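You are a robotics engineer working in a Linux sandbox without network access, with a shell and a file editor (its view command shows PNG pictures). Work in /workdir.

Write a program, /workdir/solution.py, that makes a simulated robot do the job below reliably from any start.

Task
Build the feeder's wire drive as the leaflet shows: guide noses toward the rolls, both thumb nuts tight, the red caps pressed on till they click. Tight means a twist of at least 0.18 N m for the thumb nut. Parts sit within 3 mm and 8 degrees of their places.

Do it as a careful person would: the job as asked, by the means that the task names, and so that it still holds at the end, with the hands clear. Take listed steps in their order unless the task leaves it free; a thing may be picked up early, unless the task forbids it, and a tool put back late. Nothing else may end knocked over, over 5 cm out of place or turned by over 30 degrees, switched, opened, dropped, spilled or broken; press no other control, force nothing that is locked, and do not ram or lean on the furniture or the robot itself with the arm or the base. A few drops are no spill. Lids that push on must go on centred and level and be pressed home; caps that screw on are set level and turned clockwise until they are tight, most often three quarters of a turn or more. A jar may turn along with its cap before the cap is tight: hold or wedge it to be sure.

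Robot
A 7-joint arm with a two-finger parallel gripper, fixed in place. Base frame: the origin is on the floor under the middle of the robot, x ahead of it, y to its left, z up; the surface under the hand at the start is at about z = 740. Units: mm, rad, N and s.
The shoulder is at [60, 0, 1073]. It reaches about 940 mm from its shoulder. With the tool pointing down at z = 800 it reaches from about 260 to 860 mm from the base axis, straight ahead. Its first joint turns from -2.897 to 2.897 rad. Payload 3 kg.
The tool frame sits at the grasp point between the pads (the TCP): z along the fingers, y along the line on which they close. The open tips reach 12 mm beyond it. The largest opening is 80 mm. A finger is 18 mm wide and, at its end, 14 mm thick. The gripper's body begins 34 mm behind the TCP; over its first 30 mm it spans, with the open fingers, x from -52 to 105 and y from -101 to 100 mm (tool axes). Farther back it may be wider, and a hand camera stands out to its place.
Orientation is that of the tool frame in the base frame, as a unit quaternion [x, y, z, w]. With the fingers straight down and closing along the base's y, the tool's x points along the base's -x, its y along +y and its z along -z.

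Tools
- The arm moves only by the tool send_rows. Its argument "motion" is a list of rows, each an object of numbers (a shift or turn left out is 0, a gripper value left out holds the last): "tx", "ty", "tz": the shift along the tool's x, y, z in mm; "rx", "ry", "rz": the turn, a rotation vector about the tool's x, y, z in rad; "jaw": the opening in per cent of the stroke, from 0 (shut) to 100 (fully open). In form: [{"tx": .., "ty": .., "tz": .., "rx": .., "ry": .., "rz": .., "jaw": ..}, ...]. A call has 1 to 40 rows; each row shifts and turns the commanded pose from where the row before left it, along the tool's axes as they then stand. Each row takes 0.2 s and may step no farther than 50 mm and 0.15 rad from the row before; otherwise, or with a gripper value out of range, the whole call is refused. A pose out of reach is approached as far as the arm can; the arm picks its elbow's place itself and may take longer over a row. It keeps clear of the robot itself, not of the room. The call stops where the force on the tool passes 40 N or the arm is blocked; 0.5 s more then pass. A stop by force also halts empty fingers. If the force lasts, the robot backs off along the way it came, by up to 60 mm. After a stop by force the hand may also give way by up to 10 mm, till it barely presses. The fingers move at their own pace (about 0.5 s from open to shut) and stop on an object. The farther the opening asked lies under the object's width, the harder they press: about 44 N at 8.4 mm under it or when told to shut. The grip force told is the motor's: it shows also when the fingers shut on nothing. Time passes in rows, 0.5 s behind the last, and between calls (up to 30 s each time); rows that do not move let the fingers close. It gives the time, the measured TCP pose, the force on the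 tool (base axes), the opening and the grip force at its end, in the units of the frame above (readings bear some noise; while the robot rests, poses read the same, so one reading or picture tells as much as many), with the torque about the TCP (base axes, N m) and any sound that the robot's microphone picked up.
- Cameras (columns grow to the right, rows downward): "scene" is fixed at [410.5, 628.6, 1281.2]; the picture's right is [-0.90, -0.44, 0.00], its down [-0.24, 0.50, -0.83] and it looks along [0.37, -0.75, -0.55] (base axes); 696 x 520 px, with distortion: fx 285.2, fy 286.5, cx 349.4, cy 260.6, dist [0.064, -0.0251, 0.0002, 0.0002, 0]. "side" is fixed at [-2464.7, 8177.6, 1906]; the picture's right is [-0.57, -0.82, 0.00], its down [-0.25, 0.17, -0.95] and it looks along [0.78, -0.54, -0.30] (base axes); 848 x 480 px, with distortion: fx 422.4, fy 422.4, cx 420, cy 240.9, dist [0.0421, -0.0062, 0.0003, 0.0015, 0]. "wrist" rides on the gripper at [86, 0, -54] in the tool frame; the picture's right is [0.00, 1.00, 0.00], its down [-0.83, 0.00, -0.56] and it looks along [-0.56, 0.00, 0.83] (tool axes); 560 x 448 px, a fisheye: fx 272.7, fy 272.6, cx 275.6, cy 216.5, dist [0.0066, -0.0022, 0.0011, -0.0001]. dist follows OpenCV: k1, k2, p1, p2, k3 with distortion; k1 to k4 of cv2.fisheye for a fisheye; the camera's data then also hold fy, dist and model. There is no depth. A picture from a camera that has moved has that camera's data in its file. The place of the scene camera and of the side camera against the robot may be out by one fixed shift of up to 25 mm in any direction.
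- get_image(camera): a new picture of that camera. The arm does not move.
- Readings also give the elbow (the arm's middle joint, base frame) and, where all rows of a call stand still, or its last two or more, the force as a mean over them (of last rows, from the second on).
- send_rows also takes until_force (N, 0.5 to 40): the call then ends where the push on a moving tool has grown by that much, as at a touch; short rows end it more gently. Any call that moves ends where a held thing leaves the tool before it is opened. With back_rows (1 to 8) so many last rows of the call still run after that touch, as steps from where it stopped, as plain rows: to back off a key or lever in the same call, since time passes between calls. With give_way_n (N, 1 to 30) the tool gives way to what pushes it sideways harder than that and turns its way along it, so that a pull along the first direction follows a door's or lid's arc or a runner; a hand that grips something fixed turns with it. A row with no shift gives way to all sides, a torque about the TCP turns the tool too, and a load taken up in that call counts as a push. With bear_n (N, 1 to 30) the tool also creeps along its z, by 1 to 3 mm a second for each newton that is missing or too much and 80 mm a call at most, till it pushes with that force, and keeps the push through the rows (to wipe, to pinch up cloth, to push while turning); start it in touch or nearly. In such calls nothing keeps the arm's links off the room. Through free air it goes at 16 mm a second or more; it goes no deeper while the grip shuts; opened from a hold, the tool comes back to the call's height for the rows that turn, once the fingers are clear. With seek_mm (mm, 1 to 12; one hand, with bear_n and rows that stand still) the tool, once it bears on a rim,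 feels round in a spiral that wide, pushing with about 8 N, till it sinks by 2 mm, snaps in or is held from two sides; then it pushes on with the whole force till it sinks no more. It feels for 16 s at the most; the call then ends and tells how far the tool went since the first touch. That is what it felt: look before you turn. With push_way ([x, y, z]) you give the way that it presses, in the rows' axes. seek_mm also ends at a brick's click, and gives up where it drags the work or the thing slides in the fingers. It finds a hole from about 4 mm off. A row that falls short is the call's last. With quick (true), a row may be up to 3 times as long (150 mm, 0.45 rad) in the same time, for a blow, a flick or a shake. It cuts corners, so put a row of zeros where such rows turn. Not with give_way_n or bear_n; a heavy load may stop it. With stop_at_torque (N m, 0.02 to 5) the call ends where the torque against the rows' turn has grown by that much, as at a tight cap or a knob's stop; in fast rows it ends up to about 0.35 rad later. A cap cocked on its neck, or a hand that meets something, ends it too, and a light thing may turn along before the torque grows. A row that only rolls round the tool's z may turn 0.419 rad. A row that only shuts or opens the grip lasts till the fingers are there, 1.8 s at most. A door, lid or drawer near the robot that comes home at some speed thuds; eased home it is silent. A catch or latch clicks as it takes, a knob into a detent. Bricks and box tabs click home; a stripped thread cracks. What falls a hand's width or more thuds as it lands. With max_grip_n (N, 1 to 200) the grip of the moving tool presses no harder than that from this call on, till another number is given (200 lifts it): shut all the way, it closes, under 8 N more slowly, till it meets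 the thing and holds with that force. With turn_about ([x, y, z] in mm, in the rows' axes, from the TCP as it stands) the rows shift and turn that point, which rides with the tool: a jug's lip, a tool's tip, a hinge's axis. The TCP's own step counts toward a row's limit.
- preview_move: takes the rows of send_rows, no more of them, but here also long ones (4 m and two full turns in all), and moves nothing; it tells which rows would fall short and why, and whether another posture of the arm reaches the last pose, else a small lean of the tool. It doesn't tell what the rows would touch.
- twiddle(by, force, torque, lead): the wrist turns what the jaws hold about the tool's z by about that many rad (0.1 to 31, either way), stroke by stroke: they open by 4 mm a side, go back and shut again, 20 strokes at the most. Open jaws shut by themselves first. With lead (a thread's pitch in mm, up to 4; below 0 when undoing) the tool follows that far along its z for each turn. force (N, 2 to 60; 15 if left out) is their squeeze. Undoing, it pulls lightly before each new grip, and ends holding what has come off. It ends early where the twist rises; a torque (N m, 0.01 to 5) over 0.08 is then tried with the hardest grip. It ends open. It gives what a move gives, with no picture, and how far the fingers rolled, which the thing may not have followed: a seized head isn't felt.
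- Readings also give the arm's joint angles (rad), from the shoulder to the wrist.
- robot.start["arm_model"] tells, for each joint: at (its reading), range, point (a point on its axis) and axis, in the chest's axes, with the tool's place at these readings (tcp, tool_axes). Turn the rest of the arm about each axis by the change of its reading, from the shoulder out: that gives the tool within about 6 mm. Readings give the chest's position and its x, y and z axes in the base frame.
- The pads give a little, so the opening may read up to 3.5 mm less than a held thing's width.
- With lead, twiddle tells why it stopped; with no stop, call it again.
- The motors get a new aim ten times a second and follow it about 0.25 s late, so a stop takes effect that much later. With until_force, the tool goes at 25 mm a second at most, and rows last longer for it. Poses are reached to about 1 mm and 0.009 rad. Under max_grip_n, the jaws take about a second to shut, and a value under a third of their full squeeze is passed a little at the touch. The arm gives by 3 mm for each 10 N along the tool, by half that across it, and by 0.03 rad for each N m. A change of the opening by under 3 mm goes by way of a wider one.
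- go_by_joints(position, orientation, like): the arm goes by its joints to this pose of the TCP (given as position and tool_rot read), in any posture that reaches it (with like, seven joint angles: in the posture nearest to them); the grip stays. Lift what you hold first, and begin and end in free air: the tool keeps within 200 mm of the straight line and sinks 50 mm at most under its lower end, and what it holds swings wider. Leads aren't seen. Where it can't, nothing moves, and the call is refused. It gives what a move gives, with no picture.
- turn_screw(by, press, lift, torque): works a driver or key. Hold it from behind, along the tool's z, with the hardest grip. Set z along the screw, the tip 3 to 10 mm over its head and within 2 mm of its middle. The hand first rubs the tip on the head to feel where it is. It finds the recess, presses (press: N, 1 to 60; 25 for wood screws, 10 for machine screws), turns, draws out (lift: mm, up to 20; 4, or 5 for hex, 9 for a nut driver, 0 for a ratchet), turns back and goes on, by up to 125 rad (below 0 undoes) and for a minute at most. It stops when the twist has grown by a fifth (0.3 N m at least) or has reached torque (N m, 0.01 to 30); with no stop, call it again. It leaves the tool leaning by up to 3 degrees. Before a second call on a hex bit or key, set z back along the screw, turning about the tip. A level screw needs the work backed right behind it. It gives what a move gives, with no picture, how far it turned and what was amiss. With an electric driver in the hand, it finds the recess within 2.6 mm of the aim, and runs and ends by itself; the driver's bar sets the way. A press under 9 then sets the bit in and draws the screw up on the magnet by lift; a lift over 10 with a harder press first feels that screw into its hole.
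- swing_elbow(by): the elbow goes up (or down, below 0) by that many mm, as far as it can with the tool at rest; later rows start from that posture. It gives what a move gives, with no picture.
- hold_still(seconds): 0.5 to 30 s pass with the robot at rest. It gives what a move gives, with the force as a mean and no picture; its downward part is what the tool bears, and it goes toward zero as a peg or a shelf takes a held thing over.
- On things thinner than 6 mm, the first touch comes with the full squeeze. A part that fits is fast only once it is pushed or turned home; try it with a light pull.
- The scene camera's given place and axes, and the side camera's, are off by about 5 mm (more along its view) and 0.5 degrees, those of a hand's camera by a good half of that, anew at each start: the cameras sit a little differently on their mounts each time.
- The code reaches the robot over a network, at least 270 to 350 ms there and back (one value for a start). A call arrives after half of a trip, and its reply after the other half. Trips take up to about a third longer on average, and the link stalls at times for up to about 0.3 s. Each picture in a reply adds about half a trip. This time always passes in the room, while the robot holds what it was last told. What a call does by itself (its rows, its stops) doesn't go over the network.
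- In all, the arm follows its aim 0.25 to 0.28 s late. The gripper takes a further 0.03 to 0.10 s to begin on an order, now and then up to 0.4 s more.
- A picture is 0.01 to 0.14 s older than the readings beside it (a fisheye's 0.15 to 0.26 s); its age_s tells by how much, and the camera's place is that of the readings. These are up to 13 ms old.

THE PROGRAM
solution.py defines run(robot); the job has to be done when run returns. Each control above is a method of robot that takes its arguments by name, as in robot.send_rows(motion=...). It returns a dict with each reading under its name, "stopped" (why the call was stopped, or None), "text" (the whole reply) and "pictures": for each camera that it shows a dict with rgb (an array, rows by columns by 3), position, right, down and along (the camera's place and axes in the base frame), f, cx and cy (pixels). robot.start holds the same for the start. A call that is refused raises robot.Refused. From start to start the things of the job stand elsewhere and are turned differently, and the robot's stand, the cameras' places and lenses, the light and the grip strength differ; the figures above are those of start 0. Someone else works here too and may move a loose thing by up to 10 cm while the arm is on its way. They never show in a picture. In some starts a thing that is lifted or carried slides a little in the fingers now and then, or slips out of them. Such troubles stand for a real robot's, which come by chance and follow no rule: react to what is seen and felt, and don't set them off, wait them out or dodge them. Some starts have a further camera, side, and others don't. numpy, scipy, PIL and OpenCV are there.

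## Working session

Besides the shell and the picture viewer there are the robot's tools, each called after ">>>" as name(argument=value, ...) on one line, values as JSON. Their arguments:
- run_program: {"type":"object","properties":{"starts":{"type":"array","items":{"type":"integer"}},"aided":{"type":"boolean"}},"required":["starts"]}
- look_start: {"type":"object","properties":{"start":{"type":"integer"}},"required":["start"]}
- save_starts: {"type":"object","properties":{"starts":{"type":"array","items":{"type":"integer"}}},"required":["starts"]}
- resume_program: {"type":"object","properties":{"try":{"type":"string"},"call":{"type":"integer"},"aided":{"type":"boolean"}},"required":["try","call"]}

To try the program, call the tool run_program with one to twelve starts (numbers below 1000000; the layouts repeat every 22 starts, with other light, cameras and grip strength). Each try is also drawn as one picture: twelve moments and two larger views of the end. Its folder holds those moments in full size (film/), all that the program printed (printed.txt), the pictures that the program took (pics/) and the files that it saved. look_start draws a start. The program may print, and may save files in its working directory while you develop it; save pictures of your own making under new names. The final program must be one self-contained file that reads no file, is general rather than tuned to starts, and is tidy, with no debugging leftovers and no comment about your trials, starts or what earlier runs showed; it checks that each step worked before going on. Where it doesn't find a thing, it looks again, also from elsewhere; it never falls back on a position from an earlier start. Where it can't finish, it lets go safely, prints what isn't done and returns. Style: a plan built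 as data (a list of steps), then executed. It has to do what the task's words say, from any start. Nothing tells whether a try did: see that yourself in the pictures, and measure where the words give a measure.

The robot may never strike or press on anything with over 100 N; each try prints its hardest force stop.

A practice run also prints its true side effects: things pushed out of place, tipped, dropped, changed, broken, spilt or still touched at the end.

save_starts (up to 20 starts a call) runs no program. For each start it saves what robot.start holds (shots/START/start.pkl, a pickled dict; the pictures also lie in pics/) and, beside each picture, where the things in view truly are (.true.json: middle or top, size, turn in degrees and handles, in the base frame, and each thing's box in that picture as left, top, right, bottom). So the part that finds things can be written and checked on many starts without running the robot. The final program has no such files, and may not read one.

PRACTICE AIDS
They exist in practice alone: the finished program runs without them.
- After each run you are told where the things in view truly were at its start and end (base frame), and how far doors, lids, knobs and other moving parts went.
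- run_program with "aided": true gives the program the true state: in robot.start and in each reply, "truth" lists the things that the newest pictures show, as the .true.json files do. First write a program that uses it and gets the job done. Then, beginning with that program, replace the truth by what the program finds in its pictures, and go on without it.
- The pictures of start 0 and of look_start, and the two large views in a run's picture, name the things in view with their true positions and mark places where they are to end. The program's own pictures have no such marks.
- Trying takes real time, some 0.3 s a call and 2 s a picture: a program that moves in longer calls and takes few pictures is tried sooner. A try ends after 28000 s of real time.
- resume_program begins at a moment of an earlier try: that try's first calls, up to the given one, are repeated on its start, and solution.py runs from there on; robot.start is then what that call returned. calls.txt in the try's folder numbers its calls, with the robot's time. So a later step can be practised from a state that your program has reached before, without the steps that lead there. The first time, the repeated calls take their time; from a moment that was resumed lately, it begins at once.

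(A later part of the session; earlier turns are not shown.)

```bash
cd /workdir && sed -n 420,860p solution.py
```

```text
        local = (points - self.eye) @ self.frame[:3, :3]
        off_axis = norm(local[..., :2], axis=-1) + 1e-9
        angle = np.arctan2(off_axis, local[..., 2])
        if self.fisheye:
            spread = angle * np.polyval([*self.lens[3::-1], 1], angle ** 2)
        else:
            slope = np.tan(np.minimum(angle, 1.05))
            spread = slope * np.polyval([*self.lens[[4, 1, 0]], 1], slope ** 2)
        return self.centre + self.focal * local[..., :2] * (spread / off_axis)[..., None]

    def covers(self, points):
        """Which points fall into the picture."""
        pixels = self.project(points)
        inside = ((pixels > 3) & (pixels < np.array(self.rgb.shape[1::-1]) - 4)).all(-1)
        return inside & (unit(points - self.eye) @ self.frame[:3, 2] > np.cos(1.05))

    def sees(self, points, screens=()):
        """Which points fall into the picture with neither the hand nor a screen before them."""
        seen = self.covers(points)
        if self.tool is not None:
            screens = [Body(gripper_shape(round(self.width)), self.tool), *screens]
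        for body in screens:
            seen &= ~body.blocks(points, self.eye)
        return seen


def sample(image, pixels):
    flat = pixels.reshape(len(pixels), -1, 2).astype(np.float32)
    values = cv2.remap(image, flat, None, cv2.INTER_LINEAR, borderMode=cv2.BORDER_REPLICATE)
    return values.reshape(pixels.shape[:-1] + image.shape[2:])


def seen_edges(view, body, screens, most=2000):
    """A body's visible edge points: in its own frame, in the picture, and their normals there."""
    edges = body.shape.edges(apply(inv(body.frame), view.eye))
    edges = edges[::1 + len(edges) // most]
    edges = edges[view.sees(apply(body.frame, edges[:, :3]), screens)]
    placed = carried(body.frame, edges)
    pixels = view.project(placed[:, :3])
    along = unit(view.project(placed[:, :3] + 0.1 * placed[:, 3:]) - pixels)
    return edges[:, :3], pixels, along[:, ::-1] * (1, -1)


def agreement(view, pixels, normals):
    """Near 1 where the picture has an edge with that normal, 0 on average elsewhere."""
    grain = sample(view.grain, pixels)
    nx, ny = normals[..., 0], normals[..., 1]
    return grain[..., 0] * (nx * nx - ny * ny) + grain[..., 1] * 2 * nx * ny


def evidence(views, body, screens=()):
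    """The agreement of each visible edge point in each view."""
    scores = []
    for view in views:
        _, pixels, normals = seen_edges(view, body, screens)
        if len(pixels):
            scores.extend(agreement(view, pixels, normals))
    return scores


def likeness(views, body, screens=()):
    """How well a body's edges show in the views, from 0 to 1."""
    scores = evidence(views, body, screens)
    return sum(scores) / (len(scores) + 5)


def match_edges(view, body, screens, reach):
    """Pairs each visible edge point with the best edge within `reach` pixels across it."""
    points, pixels, normals = seen_edges(view, body, screens)
    if not len(points):
        return points, pixels, normals, np.zeros(0)
    offsets = np.arange(-reach - 1, reach + 1.1, 0.5)
    line = pixels[:, None] + offsets[:, None] * normals[:, None]
    along = (normals[:, ::-1] * (-1, 1))[:, None]
    profile = np.mean([sample(view.tone, line + step * along) for step in (-1, 0, 1)], 0)
    slope = norm(profile[:, 2:] - profile[:, :-2], axis=-1)
    before, here, after = slope[:, :-2], slope[:, 1:-1], slope[:, 2:]
    offsets = offsets[2:-2]
    merit = (here >= before) * (here > after) * here ** 2 / (here ** 2 + 100)
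    best = np.arange(len(points)), (merit * np.exp(-(offsets / reach) ** 2)).argmax(1)
    fine = 0.25 * (after - before)[best] / ((2 * here - before - after)[best] + 1e-6)
    found = offsets[best[1]] + np.clip(fine, -0.25, 0.25)
    targets = pixels + found[:, None] * normals
    weights = np.sqrt(merit[best] * np.clip(agreement(view, targets, normals), 0, 1))
    return points, targets, normals, weights


def ground_grid(centre, half, cell):
    steps = np.arange(-half, half + cell / 2, cell)
    xs, ys = np.meshgrid(steps, steps)
    return centre + np.dstack([xs, ys, 0 * xs])


def best_shift(views, body, shifts, screens, most=150):
    """Tries a body at small shifts. Gives the best likeness and the body there."""
    total, count = np.zeros(len(shifts)), 5
    for view in views:
        points, pixels, normals = seen_edges(view, body, screens, most)
        if len(points):
            points = apply(body.frame, points)
            rates = np.array([view.project(points + axis) - pixels for axis in (X, Y, Z)])
            total += agreement(view, pixels + np.tensordot(shifts, rates, 1), normals).sum(1)
            count += len(points)
    return total.max() / count, body.at(moved(body.frame, shifts[total.argmax()]))


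def search(views, body, half, cell, yaws=(0,), screens=()):
    """Tries a body at a grid of level shifts. Gives the best for each yaw, the likeliest first."""
    shifts = ground_grid(np.zeros(3), half, cell).reshape(-1, 3)
    turned = [body.at(moved(body.frame, turn=yaw * Z, about=body.pivot)) for yaw in yaws]
    found = [best_shift(views, guess, shifts, screens) for guess in turned]
    return [guess for _, guess in sorted(found, key=lambda entry: -entry[0])]


def fit(views, body, place, freedom, screens=(), reaches=(4, 3, 2, 1.5), guesses=None):
    """Fits a body's edges to the views. `place` turns parameters into the body's pose, and
    `freedom` tells by how much each of them is expected to differ from 0. `guesses` may give
    the body as it appears in each view."""
    freedom = np.array(freedom, float)
    values, ones = np.zeros(len(freedom)), np.eye(len(freedom))

    def misfit(values):
        frame = place(values * freedom)
        return np.concatenate([
            ((view.project(apply(frame, points)) - targets) * normals).sum(1) * weights
            for view, (points, targets, normals, weights) in zip(views, matches)])

    for reach in reaches:
        placed = [body.at(place(values * freedom))] * len(views)
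        matches = [match_edges(view, guess, screens, reach)
                   for view, guess in zip(views, guesses or placed)]
        errors, guesses = misfit(values), None
        rates = np.array([misfit(values + 1e-3 * one) - errors for one in ones]) / 1e-3
        for _ in range(6):
            trust = rates / (1 + (3 * errors / reach) ** 2)
            step = -np.linalg.solve(trust @ rates.T + 0.1 * ones, trust @ errors + 0.1 * values)
            values, errors = values + step, errors + step @ rates
    return body.at(place(values * freedom))


def adjust(views, body, freedom, screens=(), reaches=(4, 3, 2, 1.5), axes=np.eye(4)):
    """Fits a body that may shift along and turn about the axes of a frame."""
    def place(values):
        return moved(body.frame, *(values.reshape(2, 3) @ axes[:3, :3].T), about=body.middle)

    return fit(views, body, place, freedom, screens, reaches)


# ------------------------------------------------------------------------------ finding things

CELL = 4.0
LEVEL = (4, 4, 0, 0, 0, 0.1)
FREE = (4, 4, 4, 0.3, 0.3, 0.3)
PAINTS = ("red", "blue", "brass", "green", "dark", "light", "shade", "table")


def best_match(grid, half, yaws, score):
    """The best pose of a pattern on a grid; `score` is given the pattern's own coordinates."""
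    patch, found = ground_grid(np.zeros(3), half, CELL), []
    for yaw in yaws:
        scores = score(patch @ heading(yaw), abs(patch @ heading(yaw + np.pi / 2)))
        best = np.unravel_index(scores.argmax(), scores.shape)
        found.append((scores[best], pose(grid[best], yaw * Z)))
    return max(found, key=lambda entry: entry[0])


def contrast(image, inner, outer):
    return cv2.filter2D(image, -1, inner / inner.sum() - outer / outer.sum())


def spot_feeder(view, centre, half):
    """Looks for the grey plate with its white label. Gives a score (over 1 is clear) and a pose."""
    grid = ground_grid(centre, half, CELL)
    colour = sample(view.rgb, view.project(grid)) * view.covers(grid)[..., None]
    red, blue, light = colour[..., 0], colour[..., 2], colour.mean(-1)
    grey = ((blue > 0.86 * red) & (blue < 1.5 * red) & (light > 25)).astype(np.float32)

    def score(x, y):
        beyond, off_label = np.maximum(abs(x) - 62, y - 111), np.maximum(abs(x + 55) - 6, y - 50)
        label = contrast(np.log(light + 10), off_label < 0,
                         (off_label > 4) & (x < -35) & (beyond < -1))
        return (contrast(grey, beyond < -2, (beyond > 4) & (beyond < 24))
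                + 0.6 * np.clip(label, -0.5, 0.5))

    return best_match(grid, 176, turns(90), score)


def tint(colour):
    """Red against green, green against blue, and brightness, as logarithms."""
    return np.log(colour + 10) @ np.array([[1, 0, 1 / 3], [-1, 1, 1 / 3], [0, -1, 1 / 3]])


def table_tint(views, feeder):
    points = apply(feeder.frame, ground_grid(-PLATE_HEIGHT * Z, 160, 8).reshape(-1, 3))
    colours = [sample(view.rgb, view.project(points))[view.sees(points, [feeder])]
               for view in views]
    return np.median(tint(np.vstack(colours)), 0)


def paints_at(view, points, table):
    """The paint that a view shows at each point, judged against the table's tint."""
    column, row = view.project(points).round().astype(int).T
    red, yellow, bright = (tint(view.rgb[row, column]) - table).T
    neutral = red + yellow < -0.3
    tests = [red > 0.45, yellow < -0.58, (yellow > 0.32) & (red > -0.2),
             red < 0.6 * yellow - 0.2, neutral & (bright < -0.7), neutral, bright < -0.7]
    return np.select(tests, range(len(tests)), len(tests))


def coverage(views, part, screens, table, paints=PAINTS[:-2]):
    """The share of a part's place in the views that shows one of the paints."""
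    points = part.hull + 0.3 * (part.pivot - part.hull)
    seen = [PAINTS[paint] in paints for view in views
            for paint in paints_at(view, points[view.sees(points, screens)], table)]
    return sum(seen) / (len(seen) + 1)


def paint_map(views, grid, screens, table, rise=0):
    """For each cell, at a rise above it, the share of the views that show each paint."""
    flat = grid.reshape(-1, 3) + rise * Z
    counts = np.zeros((len(flat), len(PAINTS)), np.float32)
    for view in views:
        sights = view.eye - flat
        seen = np.flatnonzero(norm(sights[:, :2], axis=1) < 1.6 * sights[:, 2])
        below = flat[seen] - rise * sights[seen] / sights[seen, 2:]
        seen = seen[view.sees(below, screens)]
        counts[seen, paints_at(view, flat[seen], table)] += 1
    return (counts / (counts.sum(1, keepdims=True) + 0.3)).reshape(grid.shape[:2] + (-1,))


def table_top(shares):
    """Which cells of a map of the paints lie on the table."""
    bare = cv2.erode(np.uint8(shares[..., -1] > 0.5), np.ones((3, 3)))
    _, labels, stats, _ = cv2.connectedComponentsWithStats(bare)
    bare = np.uint8(labels == 1 + stats[1:, cv2.CC_STAT_AREA].argmax())
    return cv2.fillConvexPoly(bare, cv2.convexHull(cv2.findNonZero(bare)), 1) > 0


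def find_leaflet(views, feeder, table):
    """The leaflet that stands behind the feeder, or None."""
    grid = ground_grid(apply(feeder.frame, (200, 0, -PLATE_HEIGHT)), 480, CELL)
    shares = paint_map(views, grid, [feeder], table)
    covered = shares.any(-1) - 2 * (shares[..., PAINTS.index("shade"):].sum(-1) > 0.2)

    def score(x, y):
        beyond = np.maximum(-x, y - 210)
        return contrast(np.float32(covered), (beyond < 0) & (x < 60),
                        (beyond > 0) & (beyond < 30) & (x < 60))

    yaws = bearing(feeder.frame[:3, 0]) + np.arange(-40, 41, 2) * DEG
    leaflet = Body(LEAFLET, best_match(grid, 256, yaws, score)[1] @ spin(LEAFLET_LEAN * Y))
    leaflet = search(views, leaflet, 24, 2, np.arange(-2, 3) * DEG, [feeder])[0]
    leaflet = adjust(views, leaflet, LEVEL, [feeder])
    return leaflet if likeness(views, leaflet, [feeder]) > 0.5 else None


def visibility(view, body, screens):
    return view.sees(body.hull[::3], screens).mean()


def clearest(views, body, screens, count=4):
    """The views that show the most of a body, and show it largest."""
    def worth(view):
        return visibility(view, body, screens) ** 2 / norm(view.eye - body.middle)

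    return sorted(views, key=worth, reverse=True)[:count]


def brassiness(views, part):
    """How yellow a guide's noses look, weighed like so many matching edge points."""
    if not part.kind.noses:
        return 0
    points = apply(part.frame, part.kind.noses)
    yellows = [tint(sample(view.rgb, view.project(points)))[:, 1] for view in views]
    return 80 * np.percentile(yellows, 70, axis=1).sum()


def flipped(part, axis):
    return part.at(moved(part.frame, turn=np.pi * part.frame[:3, :3] @ axis, about=part.pivot))


def locate(views, part, screens, half=14):
    """Fits a part in any yaw near where it is thought to be. Gives a score near 1 and the part."""
    yaws = np.arange(0, 2 * np.pi / len(part.kind.turns) - 0.1, 10 * DEG)

    def fitted(guess):
        return adjust(views, guess, LEVEL, screens, (3, 2, 1.5))

    def merit(guess):
        return sum(evidence(views, guess, screens)) + brassiness(views, guess)

    best = max(map(fitted, search(views, part, half, 1.4, yaws, screens)[:3]), key=merit)
    best = max(best, fitted(flipped(best, Z)), key=merit)
    return likeness(views, best, screens) / part.kind.likeness, best


def peaks(image, least, most):
    """Rows and columns of the highest local maxima."""
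    cells = np.argwhere((image > least) & (image == cv2.dilate(image, np.ones((7, 7)))))
    return sorted(map(tuple, cells), key=lambda cell: -image[cell])[:most]


def find_parts(views, grid, shares, screens, wanted):
    """Finds the wanted kinds of parts where a map of the paints shows their colours."""
    parts = []
    for kind in KINDS:
        count, found = sum(other is kind for other in wanted), []
        blur = 0.28 * (kind.shape.high - kind.shape.low)[:2].min() / CELL + 0.5
        share = cv2.GaussianBlur(shares[..., PAINTS.index(kind.paint)], (0, 0), blur)
        for cell in peaks(share, 0.08, 12 if count else 0):
            part = Body(kind.shape, pose(grid[cell]), kind)
            others = parts + [other for _, other in found]
            if all(other.distance(part.pivot) > 5 for other in others + screens):
                score, part = locate(clearest(views, part, screens), part, screens)
                merit = score * share[cell] ** 0.5
                alone = all(part.gap(other, 0) > -2 for other in others)
                if score > 0.55 and merit > 0.42 and alone:
                    found.append((merit, part))
        parts += [part for _, part in sorted(found, key=lambda entry: -entry[0])[:count]]
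    return parts


def attitudes(kind, step):
    """Orientations of a part, about a step apart, that all look different."""
    for tilt in np.linspace(0, np.pi, 1 + 2 * round(np.pi / 2 / step)):
        for way in turns(max(1, round(2 * np.pi * np.sin(tilt) / step))):
            for roll in np.arange(0, 2 * np.pi / len(kind.turns) - 0.1, step):
                yield spin(tilt * heading(way)) @ spin(roll * Z)


def shows_telltale(views, part, screens):
    """Above 0 where a part's hole or rivet is seen at its place, below 0 where that is plain."""
    frame, vote = part.frame @ pose(part.kind.telltale), 0
    outward = frame[:3, 2] * np.sign(part.kind.telltale[2] - part.shape.middle[2])
    rings = [apply(frame, circle((0, 0, 0), radius)[:, :3]) for radius in (1.5, 5.5)]
    for view in views:
        if view.sees(rings[1], screens).all():
            inner, outer = (np.median(sample(view.rgb, view.project(ring)), 0) for ring in rings)
            step = abs(np.log((inner + 10) / (outer + 10))).max()
            vote += max(0, unit(view.eye - frame[:3, 3]) @ outward) ** 2 * min(step - 0.12, 0.1)
    return vote


def locate_fallen(views, guess, screens, floor):
    """Fits a part that may lie any way up near a guess. Gives a score near 1 and the part."""
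    kind, size = guess.kind, guess.shape.radius
    shown = np.array([visibility(view, guess, screens) for view in views])
    clear = list(itertools.compress(views, shown >= 0.6 * shown.max()))
    cube = np.array(list(itertools.product(range(-4, 5), repeat=3)))
    parts = [guess.at(pose(guess.middle) @ turn @ pose(-kind.shape.middle))
             for turn in attitudes(kind, 22.5 * DEG)]
    for cell, count in ((0.15 * size, 120), (0.06 * size, 16)):
        soft = [view.softened(0.45 * cell * view.focal[0] / norm(view.eye - guess.middle))
                for view in clear]
        found = [best_shift(soft, part, cell * cube, (), 80) for part in parts]
        parts = [part for _, part in sorted(found, key=lambda entry: -entry[0])[:count]]

    def fitted(part):
        return adjust(views, part, FREE, screens, (6, 4, 3, 2, 1.5))

    def soundness(part):
        gaps = [part.hull[:, 2] - floor] + [screen.distance(part.hull) for screen in screens]
        return max(0, 1 - 4 * np.mean(np.min(gaps, 0) < -2.5))

    def merit(part):
        scores = evidence(views, part, screens)
        return soundness(part) * sum(scores) - 0.12 * len(scores)

    best = max(map(fitted, parts + [guess]), key=merit)
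    best = max([best] + [fitted(flipped(best, axis)) for axis in (X, Y, Z)],
               key=lambda part: merit(part) + brassiness(views, part))
    if kind.telltale:
        other, doubt = flipped(best, X), 0.01 + 0.03 * best.frame[:3, 2] @ guess.frame[:3, 2]
        if shows_telltale(views, other, screens) > shows_telltale(views, best, screens) + doubt:
            best = other
    best = settled(views, best, screens, floor)
    return soundness(best) * likeness(views, best, screens) / kind.likeness, best


def settled(views, part, screens, floor):
    """A fitted part, set upright where it can only be standing."""
    on_table = abs(part.frame[2, 3] - floor) < 2.5
    tilt = swing(part.frame[:3, 2], Z)
    if norm(tilt) > (15 if on_table else 4) * DEG:
        return part
    frame = moved(part.frame, turn=tilt, about=part.middle)
    frame = moved(frame, on_table * (floor - frame[2, 3]) * Z)
    return adjust(views, part.at(frame), LEVEL, screens, (2, 1.5))


def blotches(grid, shares):
    """Places where a map of the paints shows something on the table, each with how clearly."""
    share = cv2.GaussianBlur(shares[..., :PAINTS.index("shade")].sum(-1), (0, 0), 2)
    return [(grid[cell] + 12 * Z, share[cell] ** 0.5) for cell in peaks(share, 0.15, 40)]


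def changes(before, after, feeder):
    """Places over the plate where two views from one pose differ, each with how clearly."""
    grid = ground_grid(12 * Z, 130, CELL / 2)
    over_plate, grid = (abs(grid[..., :2]) < (75, 125)).all(-1), apply(feeder.frame, grid)
    change = np.subtract(*(np.log(sample(view.rgb, view.project(grid)) + 10)
                           for view in (before, after)))
    change = np.minimum(3 * abs(change - np.median(change, (0, 1))).max(-1), 1)
    change = cv2.GaussianBlur(change * over_plate, (0, 0), 4)
    return [(grid[cell] + rise * unit(after.eye - grid[cell]), change[cell])
            for cell in peaks(change, 0.3, 3) for rise in (0, 14, 28)]

# --------------------------------------------------------------------------------------- arm

DOWN = spin(np.pi * Y)
STROKE = 80.0


class Trouble(Exception):
    """A step did not go as planned."""


def downward(position, yaw, pitch=0.0):
    """A tool pose with the fingers down and the camera behind them; pitch swings them ahead."""
    return pose(position, yaw * Z) @ spin(-pitch * Y) @ DOWN


def lean_of(tool):
    return swing(-Z, tool[:3, 2])


def yaw_of(tool):
    return bearing(-(spin(-lean_of(tool)) @ tool)[:3, 0])


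def pitch_of(tool):
    return np.arctan2(-tool[2, 0], -tool[2, 2])


def between(first, second, share):
    step = inv(first) @ second
    return first @ pose(share * step[:3, 3], share * rotvec(step))


class Chain:
    """The arm's kinematics."""
```

```bash
cd /workdir && sed -n 860,1320p solution.py
```

```text
    """The arm's kinematics."""

    def __init__(self, start):
        model = start["arm_model"]
        chest = pose(start["chest position"])
        self.rest, self.limits = np.array(model["at"]), np.array(model["range"])
        self.points, self.axes = apply(chest, model["point"]), unit(np.array(model["axis"]))
        turn = Rotation.from_matrix(np.array(model["tool_axes"]).T).as_rotvec()
        self.tool = chest @ pose(model["tcp"], turn)
        self.shoulder, elbow, wrist = self.points[[1, 3, 5]]
        self.span = norm(elbow - self.shoulder) + norm(wrist - elbow)
        wrist = apply(inv(self.tool), wrist)
        self.wrist_back, self.wrist_aside = -wrist[2], norm(wrist[:2])

    def forward(self, joints):
        """The tool's pose, and each joint's axis and a point on it."""
        frame, axes, points = np.eye(4), [], []
        for axis, point, angle in zip(self.axes, self.points, joints - self.rest):
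            axes.append(frame[:3, :3] @ axis)
            points.append(apply(frame, point))
            joint = spin(angle * axis)
            joint[:3, 3] = point - joint[:3, :3] @ point
            frame = frame @ joint
        return frame @ self.tool, np.array(axes), np.array(points)

    def spare_reach(self, tool):
        x, y, z = apply(inv(tool), self.shoulder)
        return self.span - np.hypot(z + self.wrist_back, np.hypot(x, y) - self.wrist_aside)

    def azimuth(self, point):
        return bearing(point - self.shoulder)

    def twist(self, tool):
        """The tool's yaw against the arm's direction, counted within the wrist's range."""
        middle = -self.limits[6].mean()
        return middle + wrap(yaw_of(tool) - self.azimuth(tool[:3, 3]) - middle)

    def above(self, tool, height, radius=np.inf):
        """A pose lifted to a height, and drawn in to a radius or as far as the reach needs."""
        inward = (self.shoulder - tool[:3, 3]) * (1, 1, 0)
        tool = moved(tool, max(0, height - tool[2, 3]) * Z)
        need = max(0, norm(inward) - radius, 1.2 * (8 - self.spare_reach(tool)))
        return moved(tool, need * unit(inward))

    def leaned(self, tool):
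        """A pose leaned about the fingertips as far as the reach needs."""
        lack = max(0, 10 - self.spare_reach(tool))
        axis = np.cross(heading(self.azimuth(tool[:3, 3])), Z)
        return moved(tool, turn=lack / self.wrist_back * axis, about=apply(tool, TIP * Z))

    def solve(self, tool, joints):
        """Joint angles near the given ones that reach a pose, or None."""
        ease = np.array([1, 1, 0.3, 1, 1, 1, 1])
        for _ in range(25):
            now, axes, points = self.forward(joints)
            error = np.r_[(tool - now)[:3, 3] / 300, rotvec(tool @ inv(now))]
            if norm(error) < 1e-3:
                return joints
            rates = np.hstack([np.cross(axes, now[:3, 3] - points) / 300, axes]).T * ease
            step = ease * (rates.T @ np.linalg.solve(rates @ rates.T + 1e-4 * np.eye(6), error))
            joints = joints + step / max(1, abs(step).max() / 0.4)
        return None

    def posture(self, tool, spare=4.0):
        """Joint angles with the elbow up and clear of the joints' ends, or None."""
        usual = np.array([self.azimuth(tool[:3, 3]), 0.6, 0, 1.7, 0, 0.9, -self.twist(tool)])
        joints = self.solve(tool, usual) if self.spare_reach(tool) >= spare else None
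        if joints is None:
            return None
        room = np.minimum(joints - self.limits[:, 0], self.limits[:, 1] - joints)
        return joints if room.min() > 0.1 and abs(joints[2]) < 1.0 else None


class Arm:
    """Moves the tool through poses and keeps the newest readings."""

    def __init__(self, robot):
        self.robot, self.chain, self.sounds = robot, Chain(robot.start), []
        self.read(robot.start)

    def read(self, reply):
        self.text, self.stopped = reply["text"], reply["stopped"]
        if not self.stopped and "leant on" in self.text:
            self.stopped = "the arm touched something"
        self.tool = pose(reply["position"], Rotation.from_quat(reply["tool_rot"]).as_rotvec())
        self.width, self.squeeze = reply["gripper_width"], reply["finger_force"]
        self.joints = np.array(reply["joint angles"])
        self.sounds += re.findall(r"\w+", " ".join(re.findall("heard: (.*)", self.text)))

    def call(self, control, **arguments):
        try:
            self.read(getattr(self.robot, control)(**arguments))
        except self.robot.Refused as refusal:
            raise Trouble(f"a move was refused ({refusal})") from refusal

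    def rows(self, poses, step, turn):
        rows, last = [], self.tool
        for target in poses:
            distance, angle = apart(last, target)
            count, first = int(max(distance / step, angle / turn)) + 1, last
            for index in range(count):
                here = between(first, target, (index + 1) / count)
                change = inv(last) @ here
                values = np.r_[change[:3, 3], rotvec(change)].round(6).tolist()
                rows.append(dict(zip(("tx", "ty", "tz", "rx", "ry", "rz"), values)))
                last = here
        return rows

    def send(self, poses, jaw=None, step=40, turn=0.14, **options):
        """Goes through the poses, or as far as it gets."""
        rows = self.rows(poses, step, turn)
        if jaw is not None:
            rows[0]["jaw"] = float(np.clip(100 * jaw / STROKE, 0, 100))
        for first in range(0, len(rows), 40):
            self.call("send_rows", motion=rows[first:first + 40], **options)
            if self.stopped:
                break

    def move(self, poses, within=6.0, **options):
        """Goes through the poses and corrects what is left over at the last."""
        for _ in range(3):
            self.send(poses, **options)
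            if self.stopped:
                raise Trouble(f"the hand did not arrive ({self.stopped})")
            poses, (distance, angle) = poses[-1:], apart(self.tool, poses[-1])
            if distance < within or distance > 25:
                break
        if distance > 6 or angle > 0.05:
            raise Trouble("the hand fell short")

    def approach(self, target):
        """Goes to a pose along the fingers, slowly at the end, and stops at any touch."""
        poses = [target @ pose(-back * Z) for back in (4, 2, 0)]
        self.move(poses, 0.8, step=5, until_force=8)

    def rest(self, rows=3, **options):
        self.send([self.tool] * rows, **options)

    def back_off(self, distance):
        """Draws the hand back along the fingers, as far as the arm allows."""
        target = self.tool @ pose(-distance * Z)
        for _ in range(3):
            if apart(self.tool, target)[0] > 4:
                self.send([target], step=15)

    def swing_to(self, target):
        """Goes by the joints, in stages where the way is long. Both ends must be in free air."""
        first, last = self.joints, self.chain.posture(target)
        if last is None:
            raise Trouble("a pose is out of reach")
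        stages = int((abs(last - first) / (0.8, 0.9, 0.9, 1.3, 1.5, 1.5, 7)).max()) + 1
        for stage in range(1, stages + 1):
            joints = first + (last - first) * stage / stages
            tool = target if stage == stages else self.chain.forward(joints)[0]
            self.call("go_by_joints", position=tool[:3, 3].tolist(), like=joints.tolist(),
                      orientation=Rotation.from_matrix(tool[:3, :3]).as_quat().tolist())
            if self.stopped:
                raise Trouble(f"the hand did not arrive ({self.stopped})")


class Eye:
    """The wrist camera, with its true place on the hand."""

    def __init__(self, arm):
        self.arm = arm
        self.mount = inv(arm.tool) @ View(arm.robot.start["pictures"]["wrist"]).told
        self.offset, self.correction = np.zeros(3), np.eye(4)

    def look(self):
        picture = self.arm.robot.get_image(camera="wrist")["pictures"]["wrist"]
        return self.corrected(View(picture, self.arm.tool, self.arm.width))

    def corrected(self, view):
        view.frame = pose(-self.offset) @ view.told @ self.correction
        return view

    def facing(self, target, yaw, pitch, distance, lead=20 * DEG):
        """The tool pose that shows the target at a distance and at an angle off the tool's z."""
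        sight = distance * np.array([-np.sin(lead), 0, np.cos(lead)])
        return downward(target, yaw, pitch) @ pose(-self.mount[:3, 3] - sight)

    def calibrate(self, views, feeder):
        """Fits the camera's place on the hand and the feeder's pose to views from all round."""
        turns = Rotation.from_matrix([(inv(view.tool) @ view.told)[:3, :3] for view in views])
        lever = np.linalg.lstsq(
            np.vstack([np.c_[view.tool[:3, :3], X, Y] for view in views]),
            np.concatenate([(view.told - view.tool)[:3, 3] for view in views]), rcond=None)[0]
        self.mount, self.offset = pose(lever[:3], turns.mean().as_rotvec()), np.r_[lever[3:], 0]

        def place(values):
            self.correction = pose(values[4:7], values[7:])
            for view in views:
                self.corrected(view)
            return moved(feeder.frame, values[:3], values[3] * Z)

        guesses = [search([view], feeder, 16, 1)[0] for view in views]
        guesses = [adjust([view], guess, (5, 5, 5, 0, 0, 0.03))
                   for view, guess in zip(views, guesses)]
        return fit(views, feeder, place, (10, 10, 10, 0.1, 2, 2, 4, 0.006, 0.006, 0.006),
                   reaches=(6, 3, 2, 1.5, 1.5), guesses=guesses)


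# ---------------------------------------------------------------------------------- planning

BITE = 6.0
TRAVEL = 165.0
BACK_OFF = pose(-50 * Z)
# Close to the table, the hand can pitch equally far either way from here.
EASIEST_PITCH = -9 * DEG

# In the part's frame: where the open hand goes, and where it is once the fingers have shut.
Grasp = namedtuple("Grasp", "tool hold width opening")
Trial = namedtuple("Trial", "cost choice shares grasp", defaults=[None] * 3)
IMPOSSIBLE = 100


def stands(part):
    return part.frame[2, 2] > 0.999


def grasp_of(part, grip, side, pitch=0, roll=0, yaw=0, ahead=0, aside=0, rise=0):
    """A grasp that may lean and lie off the middle; shutting undoes its roll, yaw and aside."""
    point = apply(part.frame, grip.point) + rise * Z
    axis = side * part.frame[:3, :3] @ grip.axis
    square = downward(point, bearing(axis) - np.pi / 2, pitch)
    square = moved(square, turn=swing(square[:3, 1], axis))
    back = inv(part.frame)
    hold = back @ square @ pose((ahead, 0, -BITE))
    tool = back @ moved(square, turn=yaw * Z) @ spin(roll * X) @ pose((ahead, aside, -BITE))
    x, y, z = apply(inv(tool), part.shape.hull).T
    half = abs(y[(abs(x) < 12) & (z < 12.5)]).max(initial=grip.width / 2)
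    return Grasp(tool, hold, grip.width, 2 * round(half) + 10)


def level_grips(part, grips):
    return [(grip, side) for grip in grips for side in (-1, 1)
            if abs(part.frame[2, :3] @ grip.axis) < 0.6]


def way_out(tool):
    """Poses on the way from a grasp back along the fingers and then up."""
    return [moved(tool @ pose(-back * Z), up * Z)
            for back, up in ((0, 0), (12, 0), (30, 0), (50, 0), (50, 35), (50, 75))]


class Bench:
    """What stands where, and how the hand gets about in between."""

    def __init__(self, chain, feeder):
        self.chain, self.feeder = chain, feeder
        self.fixed, self.loose, self.spots = [feeder], [], []
        self.table = feeder.frame[2, 3] - PLATE_HEIGHT
        self.random = np.random.default_rng(0)

    def things(self, but=None):
        return self.fixed + [part for part in self.loose if part is not but]

    def room(self, shape, frames, but=None, enough=8):
        """The least distance that a shape keeps from all things at these poses."""
        for frame, thing in itertools.product(frames, self.things(but)):
            enough = Body(shape, frame).gap(thing, enough)
        return enough

    def room_needed(self, part, but):
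        """The room that a part must keep as it is moved; none where it sits round a pin."""
        room = self.room(part.shape, [part.frame], but, 2)
        return room - 0.5 if room > -3 else -np.inf

    def reaches(self, tool, spare=5):
        """Whether the arm reaches a pose with its wrist and forearm clear of everything."""
        joints = self.chain.posture(tool, spare)
        if joints is None:
            return False
        _, axes, (_, _, _, elbow, _, wrist, _) = self.chain.forward(joints)
        links = wrist + np.array([0 * X, 70 * axes[5], -70 * axes[5], 0.25 * (elbow - wrist)])
        gaps = [links[:, 2] - self.table] + [thing.distance(links) for thing in self.things()]
        return np.min(gaps) > 70

    def is_free(self, tool):
        """Whether the open hand can go to a pose and has ample room there."""
        return self.reaches(tool, 10) and self.is_clear([tool], STROKE, enough=20)

    def is_clear(self, path, width, load=None, enough=8, but=None):
        """Whether the hand and its load (a body in the tool's frame) have room at these poses."""
        bodies = [Body(hand_shape(round(width)), np.eye(4))] + [load] * bool(load)
        return all(self.room(body.shape, [tool @ body.frame], but, enough) >= enough
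                   for tool in path for body in bodies)

    def shortfall(self, part, grasp, but):
        """By how many mm a grasp lacks reach or room (0 if it can be made), and its room."""
        tool, hand = part.frame @ grasp.tool, hand_shape(min(grasp.opening, STROKE))
        shut = Body(gripper_shape(grasp.width + 2), part.frame @ grasp.hold)
        lacks = [grasp.opening - STROKE - 3, 5 - self.chain.spare_reach(tool),
                 self.table + 1.8 - apply(tool, hand.hull)[:, 2].min(), 0.3 - shut.gap(part, 1),
                 3 - self.room(hand, [tool], but, 3), 1 - self.room(shut.shape, [tool], but, 1)]
        if max(lacks) > 0:
            return 10 + np.maximum(lacks, 0).sum(), 0
        path = np.array(way_out(tool))
        room, loads = self.room(hand, path, but), path @ inv(grasp.hold)
        lacks = [3 - room, self.room_needed(part, but) - self.room(part.shape, loads[1:], but, 2),
                 20 * (not (self.reaches(tool) and self.reaches(tool @ BACK_OFF)))]
        return np.maximum(lacks, 0).sum(), room

    def upright_grasp(self, part, but):
        """The handiest grasp from straight above on a part that stands upright, or None."""
        grasps = [grasp_of(part, *choice) for choice in level_grips(part, part.kind.grips)]
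        grasps.sort(key=lambda grasp: abs(self.chain.twist(part.frame @ grasp.tool) - 0.2))
        best, most = None, 0
        for grasp in grasps if stands(part) else []:
            lack, room = self.shortfall(part, grasp, but)
            if not lack and room > most:
                best, most = grasp, room
            if most > 7:
                break
        return best

    def any_grasp(self, part):
        """The least awkward grasp that a random search finds. Of a tipped part, that is one by
        which it can be set down as nearly upright as may be."""
        def rated(choice, shares):
            grip, shares = choice[0], np.clip(shares, (-1,) * 5 + (0,), 1)
            values = shares * (0.9, 0.35, grip.play, 5, 20, grip.rise)
            grasp = grasp_of(part, *choice, *values)
            lack, room = self.shortfall(part, grasp, part)
            spare = all(grip is not usual for usual in part.kind.grips)
            cost = abs(values) @ (0, 12, 3, 0.25, 0.15, 0.25) + 0.4 * (8 - room)
            if stands(part):
                cost += 2 * abs(pitch_of(grasp.hold)) + spare
            else:
                cost += 10 * abs(wrap(pitch_of(grasp.hold) - EASIEST_PITCH))
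                cost += 2 * spare * part.frame[2, 2]
            return Trial(cost + 20 * lack + IMPOSSIBLE * (lack > 0), choice, shares, grasp)

        def cheapest(trials, count):
            return sorted(trials, key=lambda trial: trial.cost)[:count]

        def improved(trial, rounds, spread):
            for _ in range(rounds):
                step = self.random.normal(0, spread, 6) * self.random.integers(2, size=6)
                trial, = cheapest([trial, rated(trial.choice, trial.shares + step)], 1)
            return trial

        seeds = [(pitch, 0, 0, -np.sign(pitch) * shallow, 0, 1)
                 for pitch in (-0.8, -0.55, -0.28, 0, 0.28, 0.55, 0.8) for shallow in (0, 0.7)]
        trials = [cheapest([rated(choice, seed) for seed in seeds], 1)[0]
                  for choice in level_grips(part, part.kind.grips + part.kind.spare_grips)]
        for count, rounds, spread in ((16, 20, 0.4), (6, 60, 0.25), (2, 150, 0.12)):
            trials = [improved(trial, rounds, spread) for trial in cheapest(trials, count)]
        return cheapest(trials + [Trial(IMPOSSIBLE)], 1)[0]

    def is_open(self, part, but):
        """Whether a part can be taken with no more than a lean of the hand."""
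        choices = level_grips(part, part.kind.grips + part.kind.spare_grips)
        grasps = (grasp_of(part, grip, side, pitch, rise=grip.rise)
                  for pitch in (0, 0.25, -0.25) for grip, side in choices)
        return any(not self.shortfall(part, grasp, but)[0] for grasp in grasps)

    def drag(self, part):
        """How shut fingertips on a part's top can pull it into the open: the tool's poses and
        the part's shift; or None."""
        top = np.r_[part.pivot[:2], part.hull[:, 2].max()]
        offsets = [0 * X] + [share * part.kind.grips[0].width * heading(way)
                             for share in (0.2, 0.43) for way in turns(8)]
        tools = [downward(top + offset, yaw, pitch) @ pose((-8 * np.sign(pitch), 0, -TIP))
                 for pitch in (0, 0.15, -0.15) for offset in offsets[:9 if pitch else None]
                 for yaw in turns(24)]
        tools = [tool for tool in tools
                 if self.is_clear([self.chain.leaned(tool)], 0, enough=3, but=part)]
        needed = self.room_needed(part, part)
        for length in (22, 35, 50, 70, 100, 130, 160):
            lines = [np.linspace(0 * X, length * heading(way), length // 6 + 2)
                     for way in turns(48)]
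            rooms = [[self.room(part.shape, [moved(part.frame, shift)], part) for shift in line]
                     for line in lines]
            for room, line in sorted(zip(rooms, lines), key=lambda entry: -sum(entry[0])):
                if min(room) > needed and all(
                        self.is_open(part.at(moved(part.frame, end)), part) for end in line[-2:]):
                    for tool in tools:
                        path = [self.chain.leaned(moved(tool, shift)) for shift in line]
                        if (self.is_clear(path, 0, enough=1.5, but=part)
                                and self.reaches(path[0] @ BACK_OFF) and self.reaches(path[-1])):
                            return path, line[-1]
        return None

    def free_place(self, load, grasp, tool):
        """A held part as it is let go on the nearest open spot, as upright as the hand allows.
        One that has to be turned again gets room for a hand that leans far over."""
        hand = hand_shape(grasp.width + 8)

        def lowered(spot, yaw, pitch):
            part = load.at(downward(spot, yaw, pitch) @ load.frame)
            return part.at(moved(part.frame, (self.table - part.hull[:, 2].min()) * Z))

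        def fault(pitch):
            part = lowered(0 * X, 0, pitch)
            lowest = apply(part.frame @ grasp.hold, hand.hull)[:, 2].min()
            return max(0, self.table + 1.5 - lowest) - part.frame[2, 2]

        def rank(spot):
            gaps = [other.distance(spot + 40 * Z) - 45 for other in self.fixed]
            gaps += [other.distance(spot) for other in self.loose]
            return -min(ample, *gaps), norm(spot - tool[:3, 3])

        level = pitch_of(grasp.hold)
        pitch = min([level, *np.arange(-50, 51) * DEG], key=fault)
        ample = 70 if abs(pitch - level) < 18 * DEG else 170
        for spot in sorted(self.spots, key=rank):
            for turn in sorted(wrap(np.array(turns(8))), key=abs):
                part = lowered(spot, yaw_of(tool) + turn, pitch)
                path = way_out(part.frame @ grasp.hold)[:4]
                if (self.room(hand, path) >= 8 and all(map(self.reaches, path[::3]))
                        and (pitch != level or self.upright_grasp(part, None))):
                    return part
        raise Trouble(f"there is no free place for the {load.kind.name}")

    def seating(self, seat, grasp):
        """Of the ways in which a held part fits its seat, the one that suits the hand best."""
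        def merit(way):
            tool = moved(way.frame @ grasp.hold, max(0, seat.kind.fitting.lowest) * Z)
            return (self.room(hand_shape(grasp.width + 8), [tool], enough=5)
                    - abs(self.chain.twist(tool) - 0.3) + 50 * self.reaches(tool))

        return max((seat.at(seat.frame @ spin(turn * Z)) for turn in seat.kind.turns), key=merit)

    def low_way(self, start, end, width, load):
        """Poses along a direct way through free air that rises no more than it must."""
        chain = self.chain
        ends = [np.r_[tool[:3, 3], lean_of(tool), chain.twist(tool)] for tool in (start, end)]
        change = ends[1] - ends[0]
        count = 3 + int(max(norm(change[:2]) / 25, norm(change[3:]) / 0.11))
        floor = max(self.table + 68, min(start[2, 3], end[2, 3]))
        tools, heights = [], []
        for x, y, _, *lean, twist in np.linspace(*ends, count)[1:-1]:
            point = np.array([x, y, floor])
            tools.append(moved(downward(point, chain.azimuth(point) + twist), turn=lean))
            for height in np.arange(floor, self.table + 300, 12):
                if self.is_clear([chain.above(tools[-1], height)], width, load, 10):
                    heights.append(height)
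                    break
            else:
                raise Trouble("there is no clear way for the hand")
        heights, steps = np.r_[start[2, 3], heights, end[2, 3]], np.arange(count)
        heights = (heights - 25 * np.maximum(abs(steps - steps[:, None]) - 1, 0)).max(1)
        path = [chain.above(*entry) for entry in zip([start, *tools, end], heights)]
        return [start] + [tool for tool in path
                          if min(abs(tool - other).max() for other in (start, end)) > 0.01] + [end]

    def high_way(self, start, joints, end):
        """A way for the empty hand: the legs before and after a swing of the joints."""
        chain = self.chain
        for height, radius in itertools.product((TRAVEL, TRAVEL + 60), (np.inf, 680, 560)):
            ups, downs = ([chain.above(tool, self.table + height, limit)
                           for limit in (np.inf, radius)] for tool in (start, end))
            first, last = chain.solve(ups[1], joints), chain.posture(downs[1])
            if first is not None and last is not None:
                path = [chain.forward(angles)[0] for angles in np.linspace(first, last, 16)[1:-1]]
                if self.is_clear(path, STROKE):
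                    return ups, downs[::-1] + [end]
        raise Trouble("there is no clear way for the hand")
```

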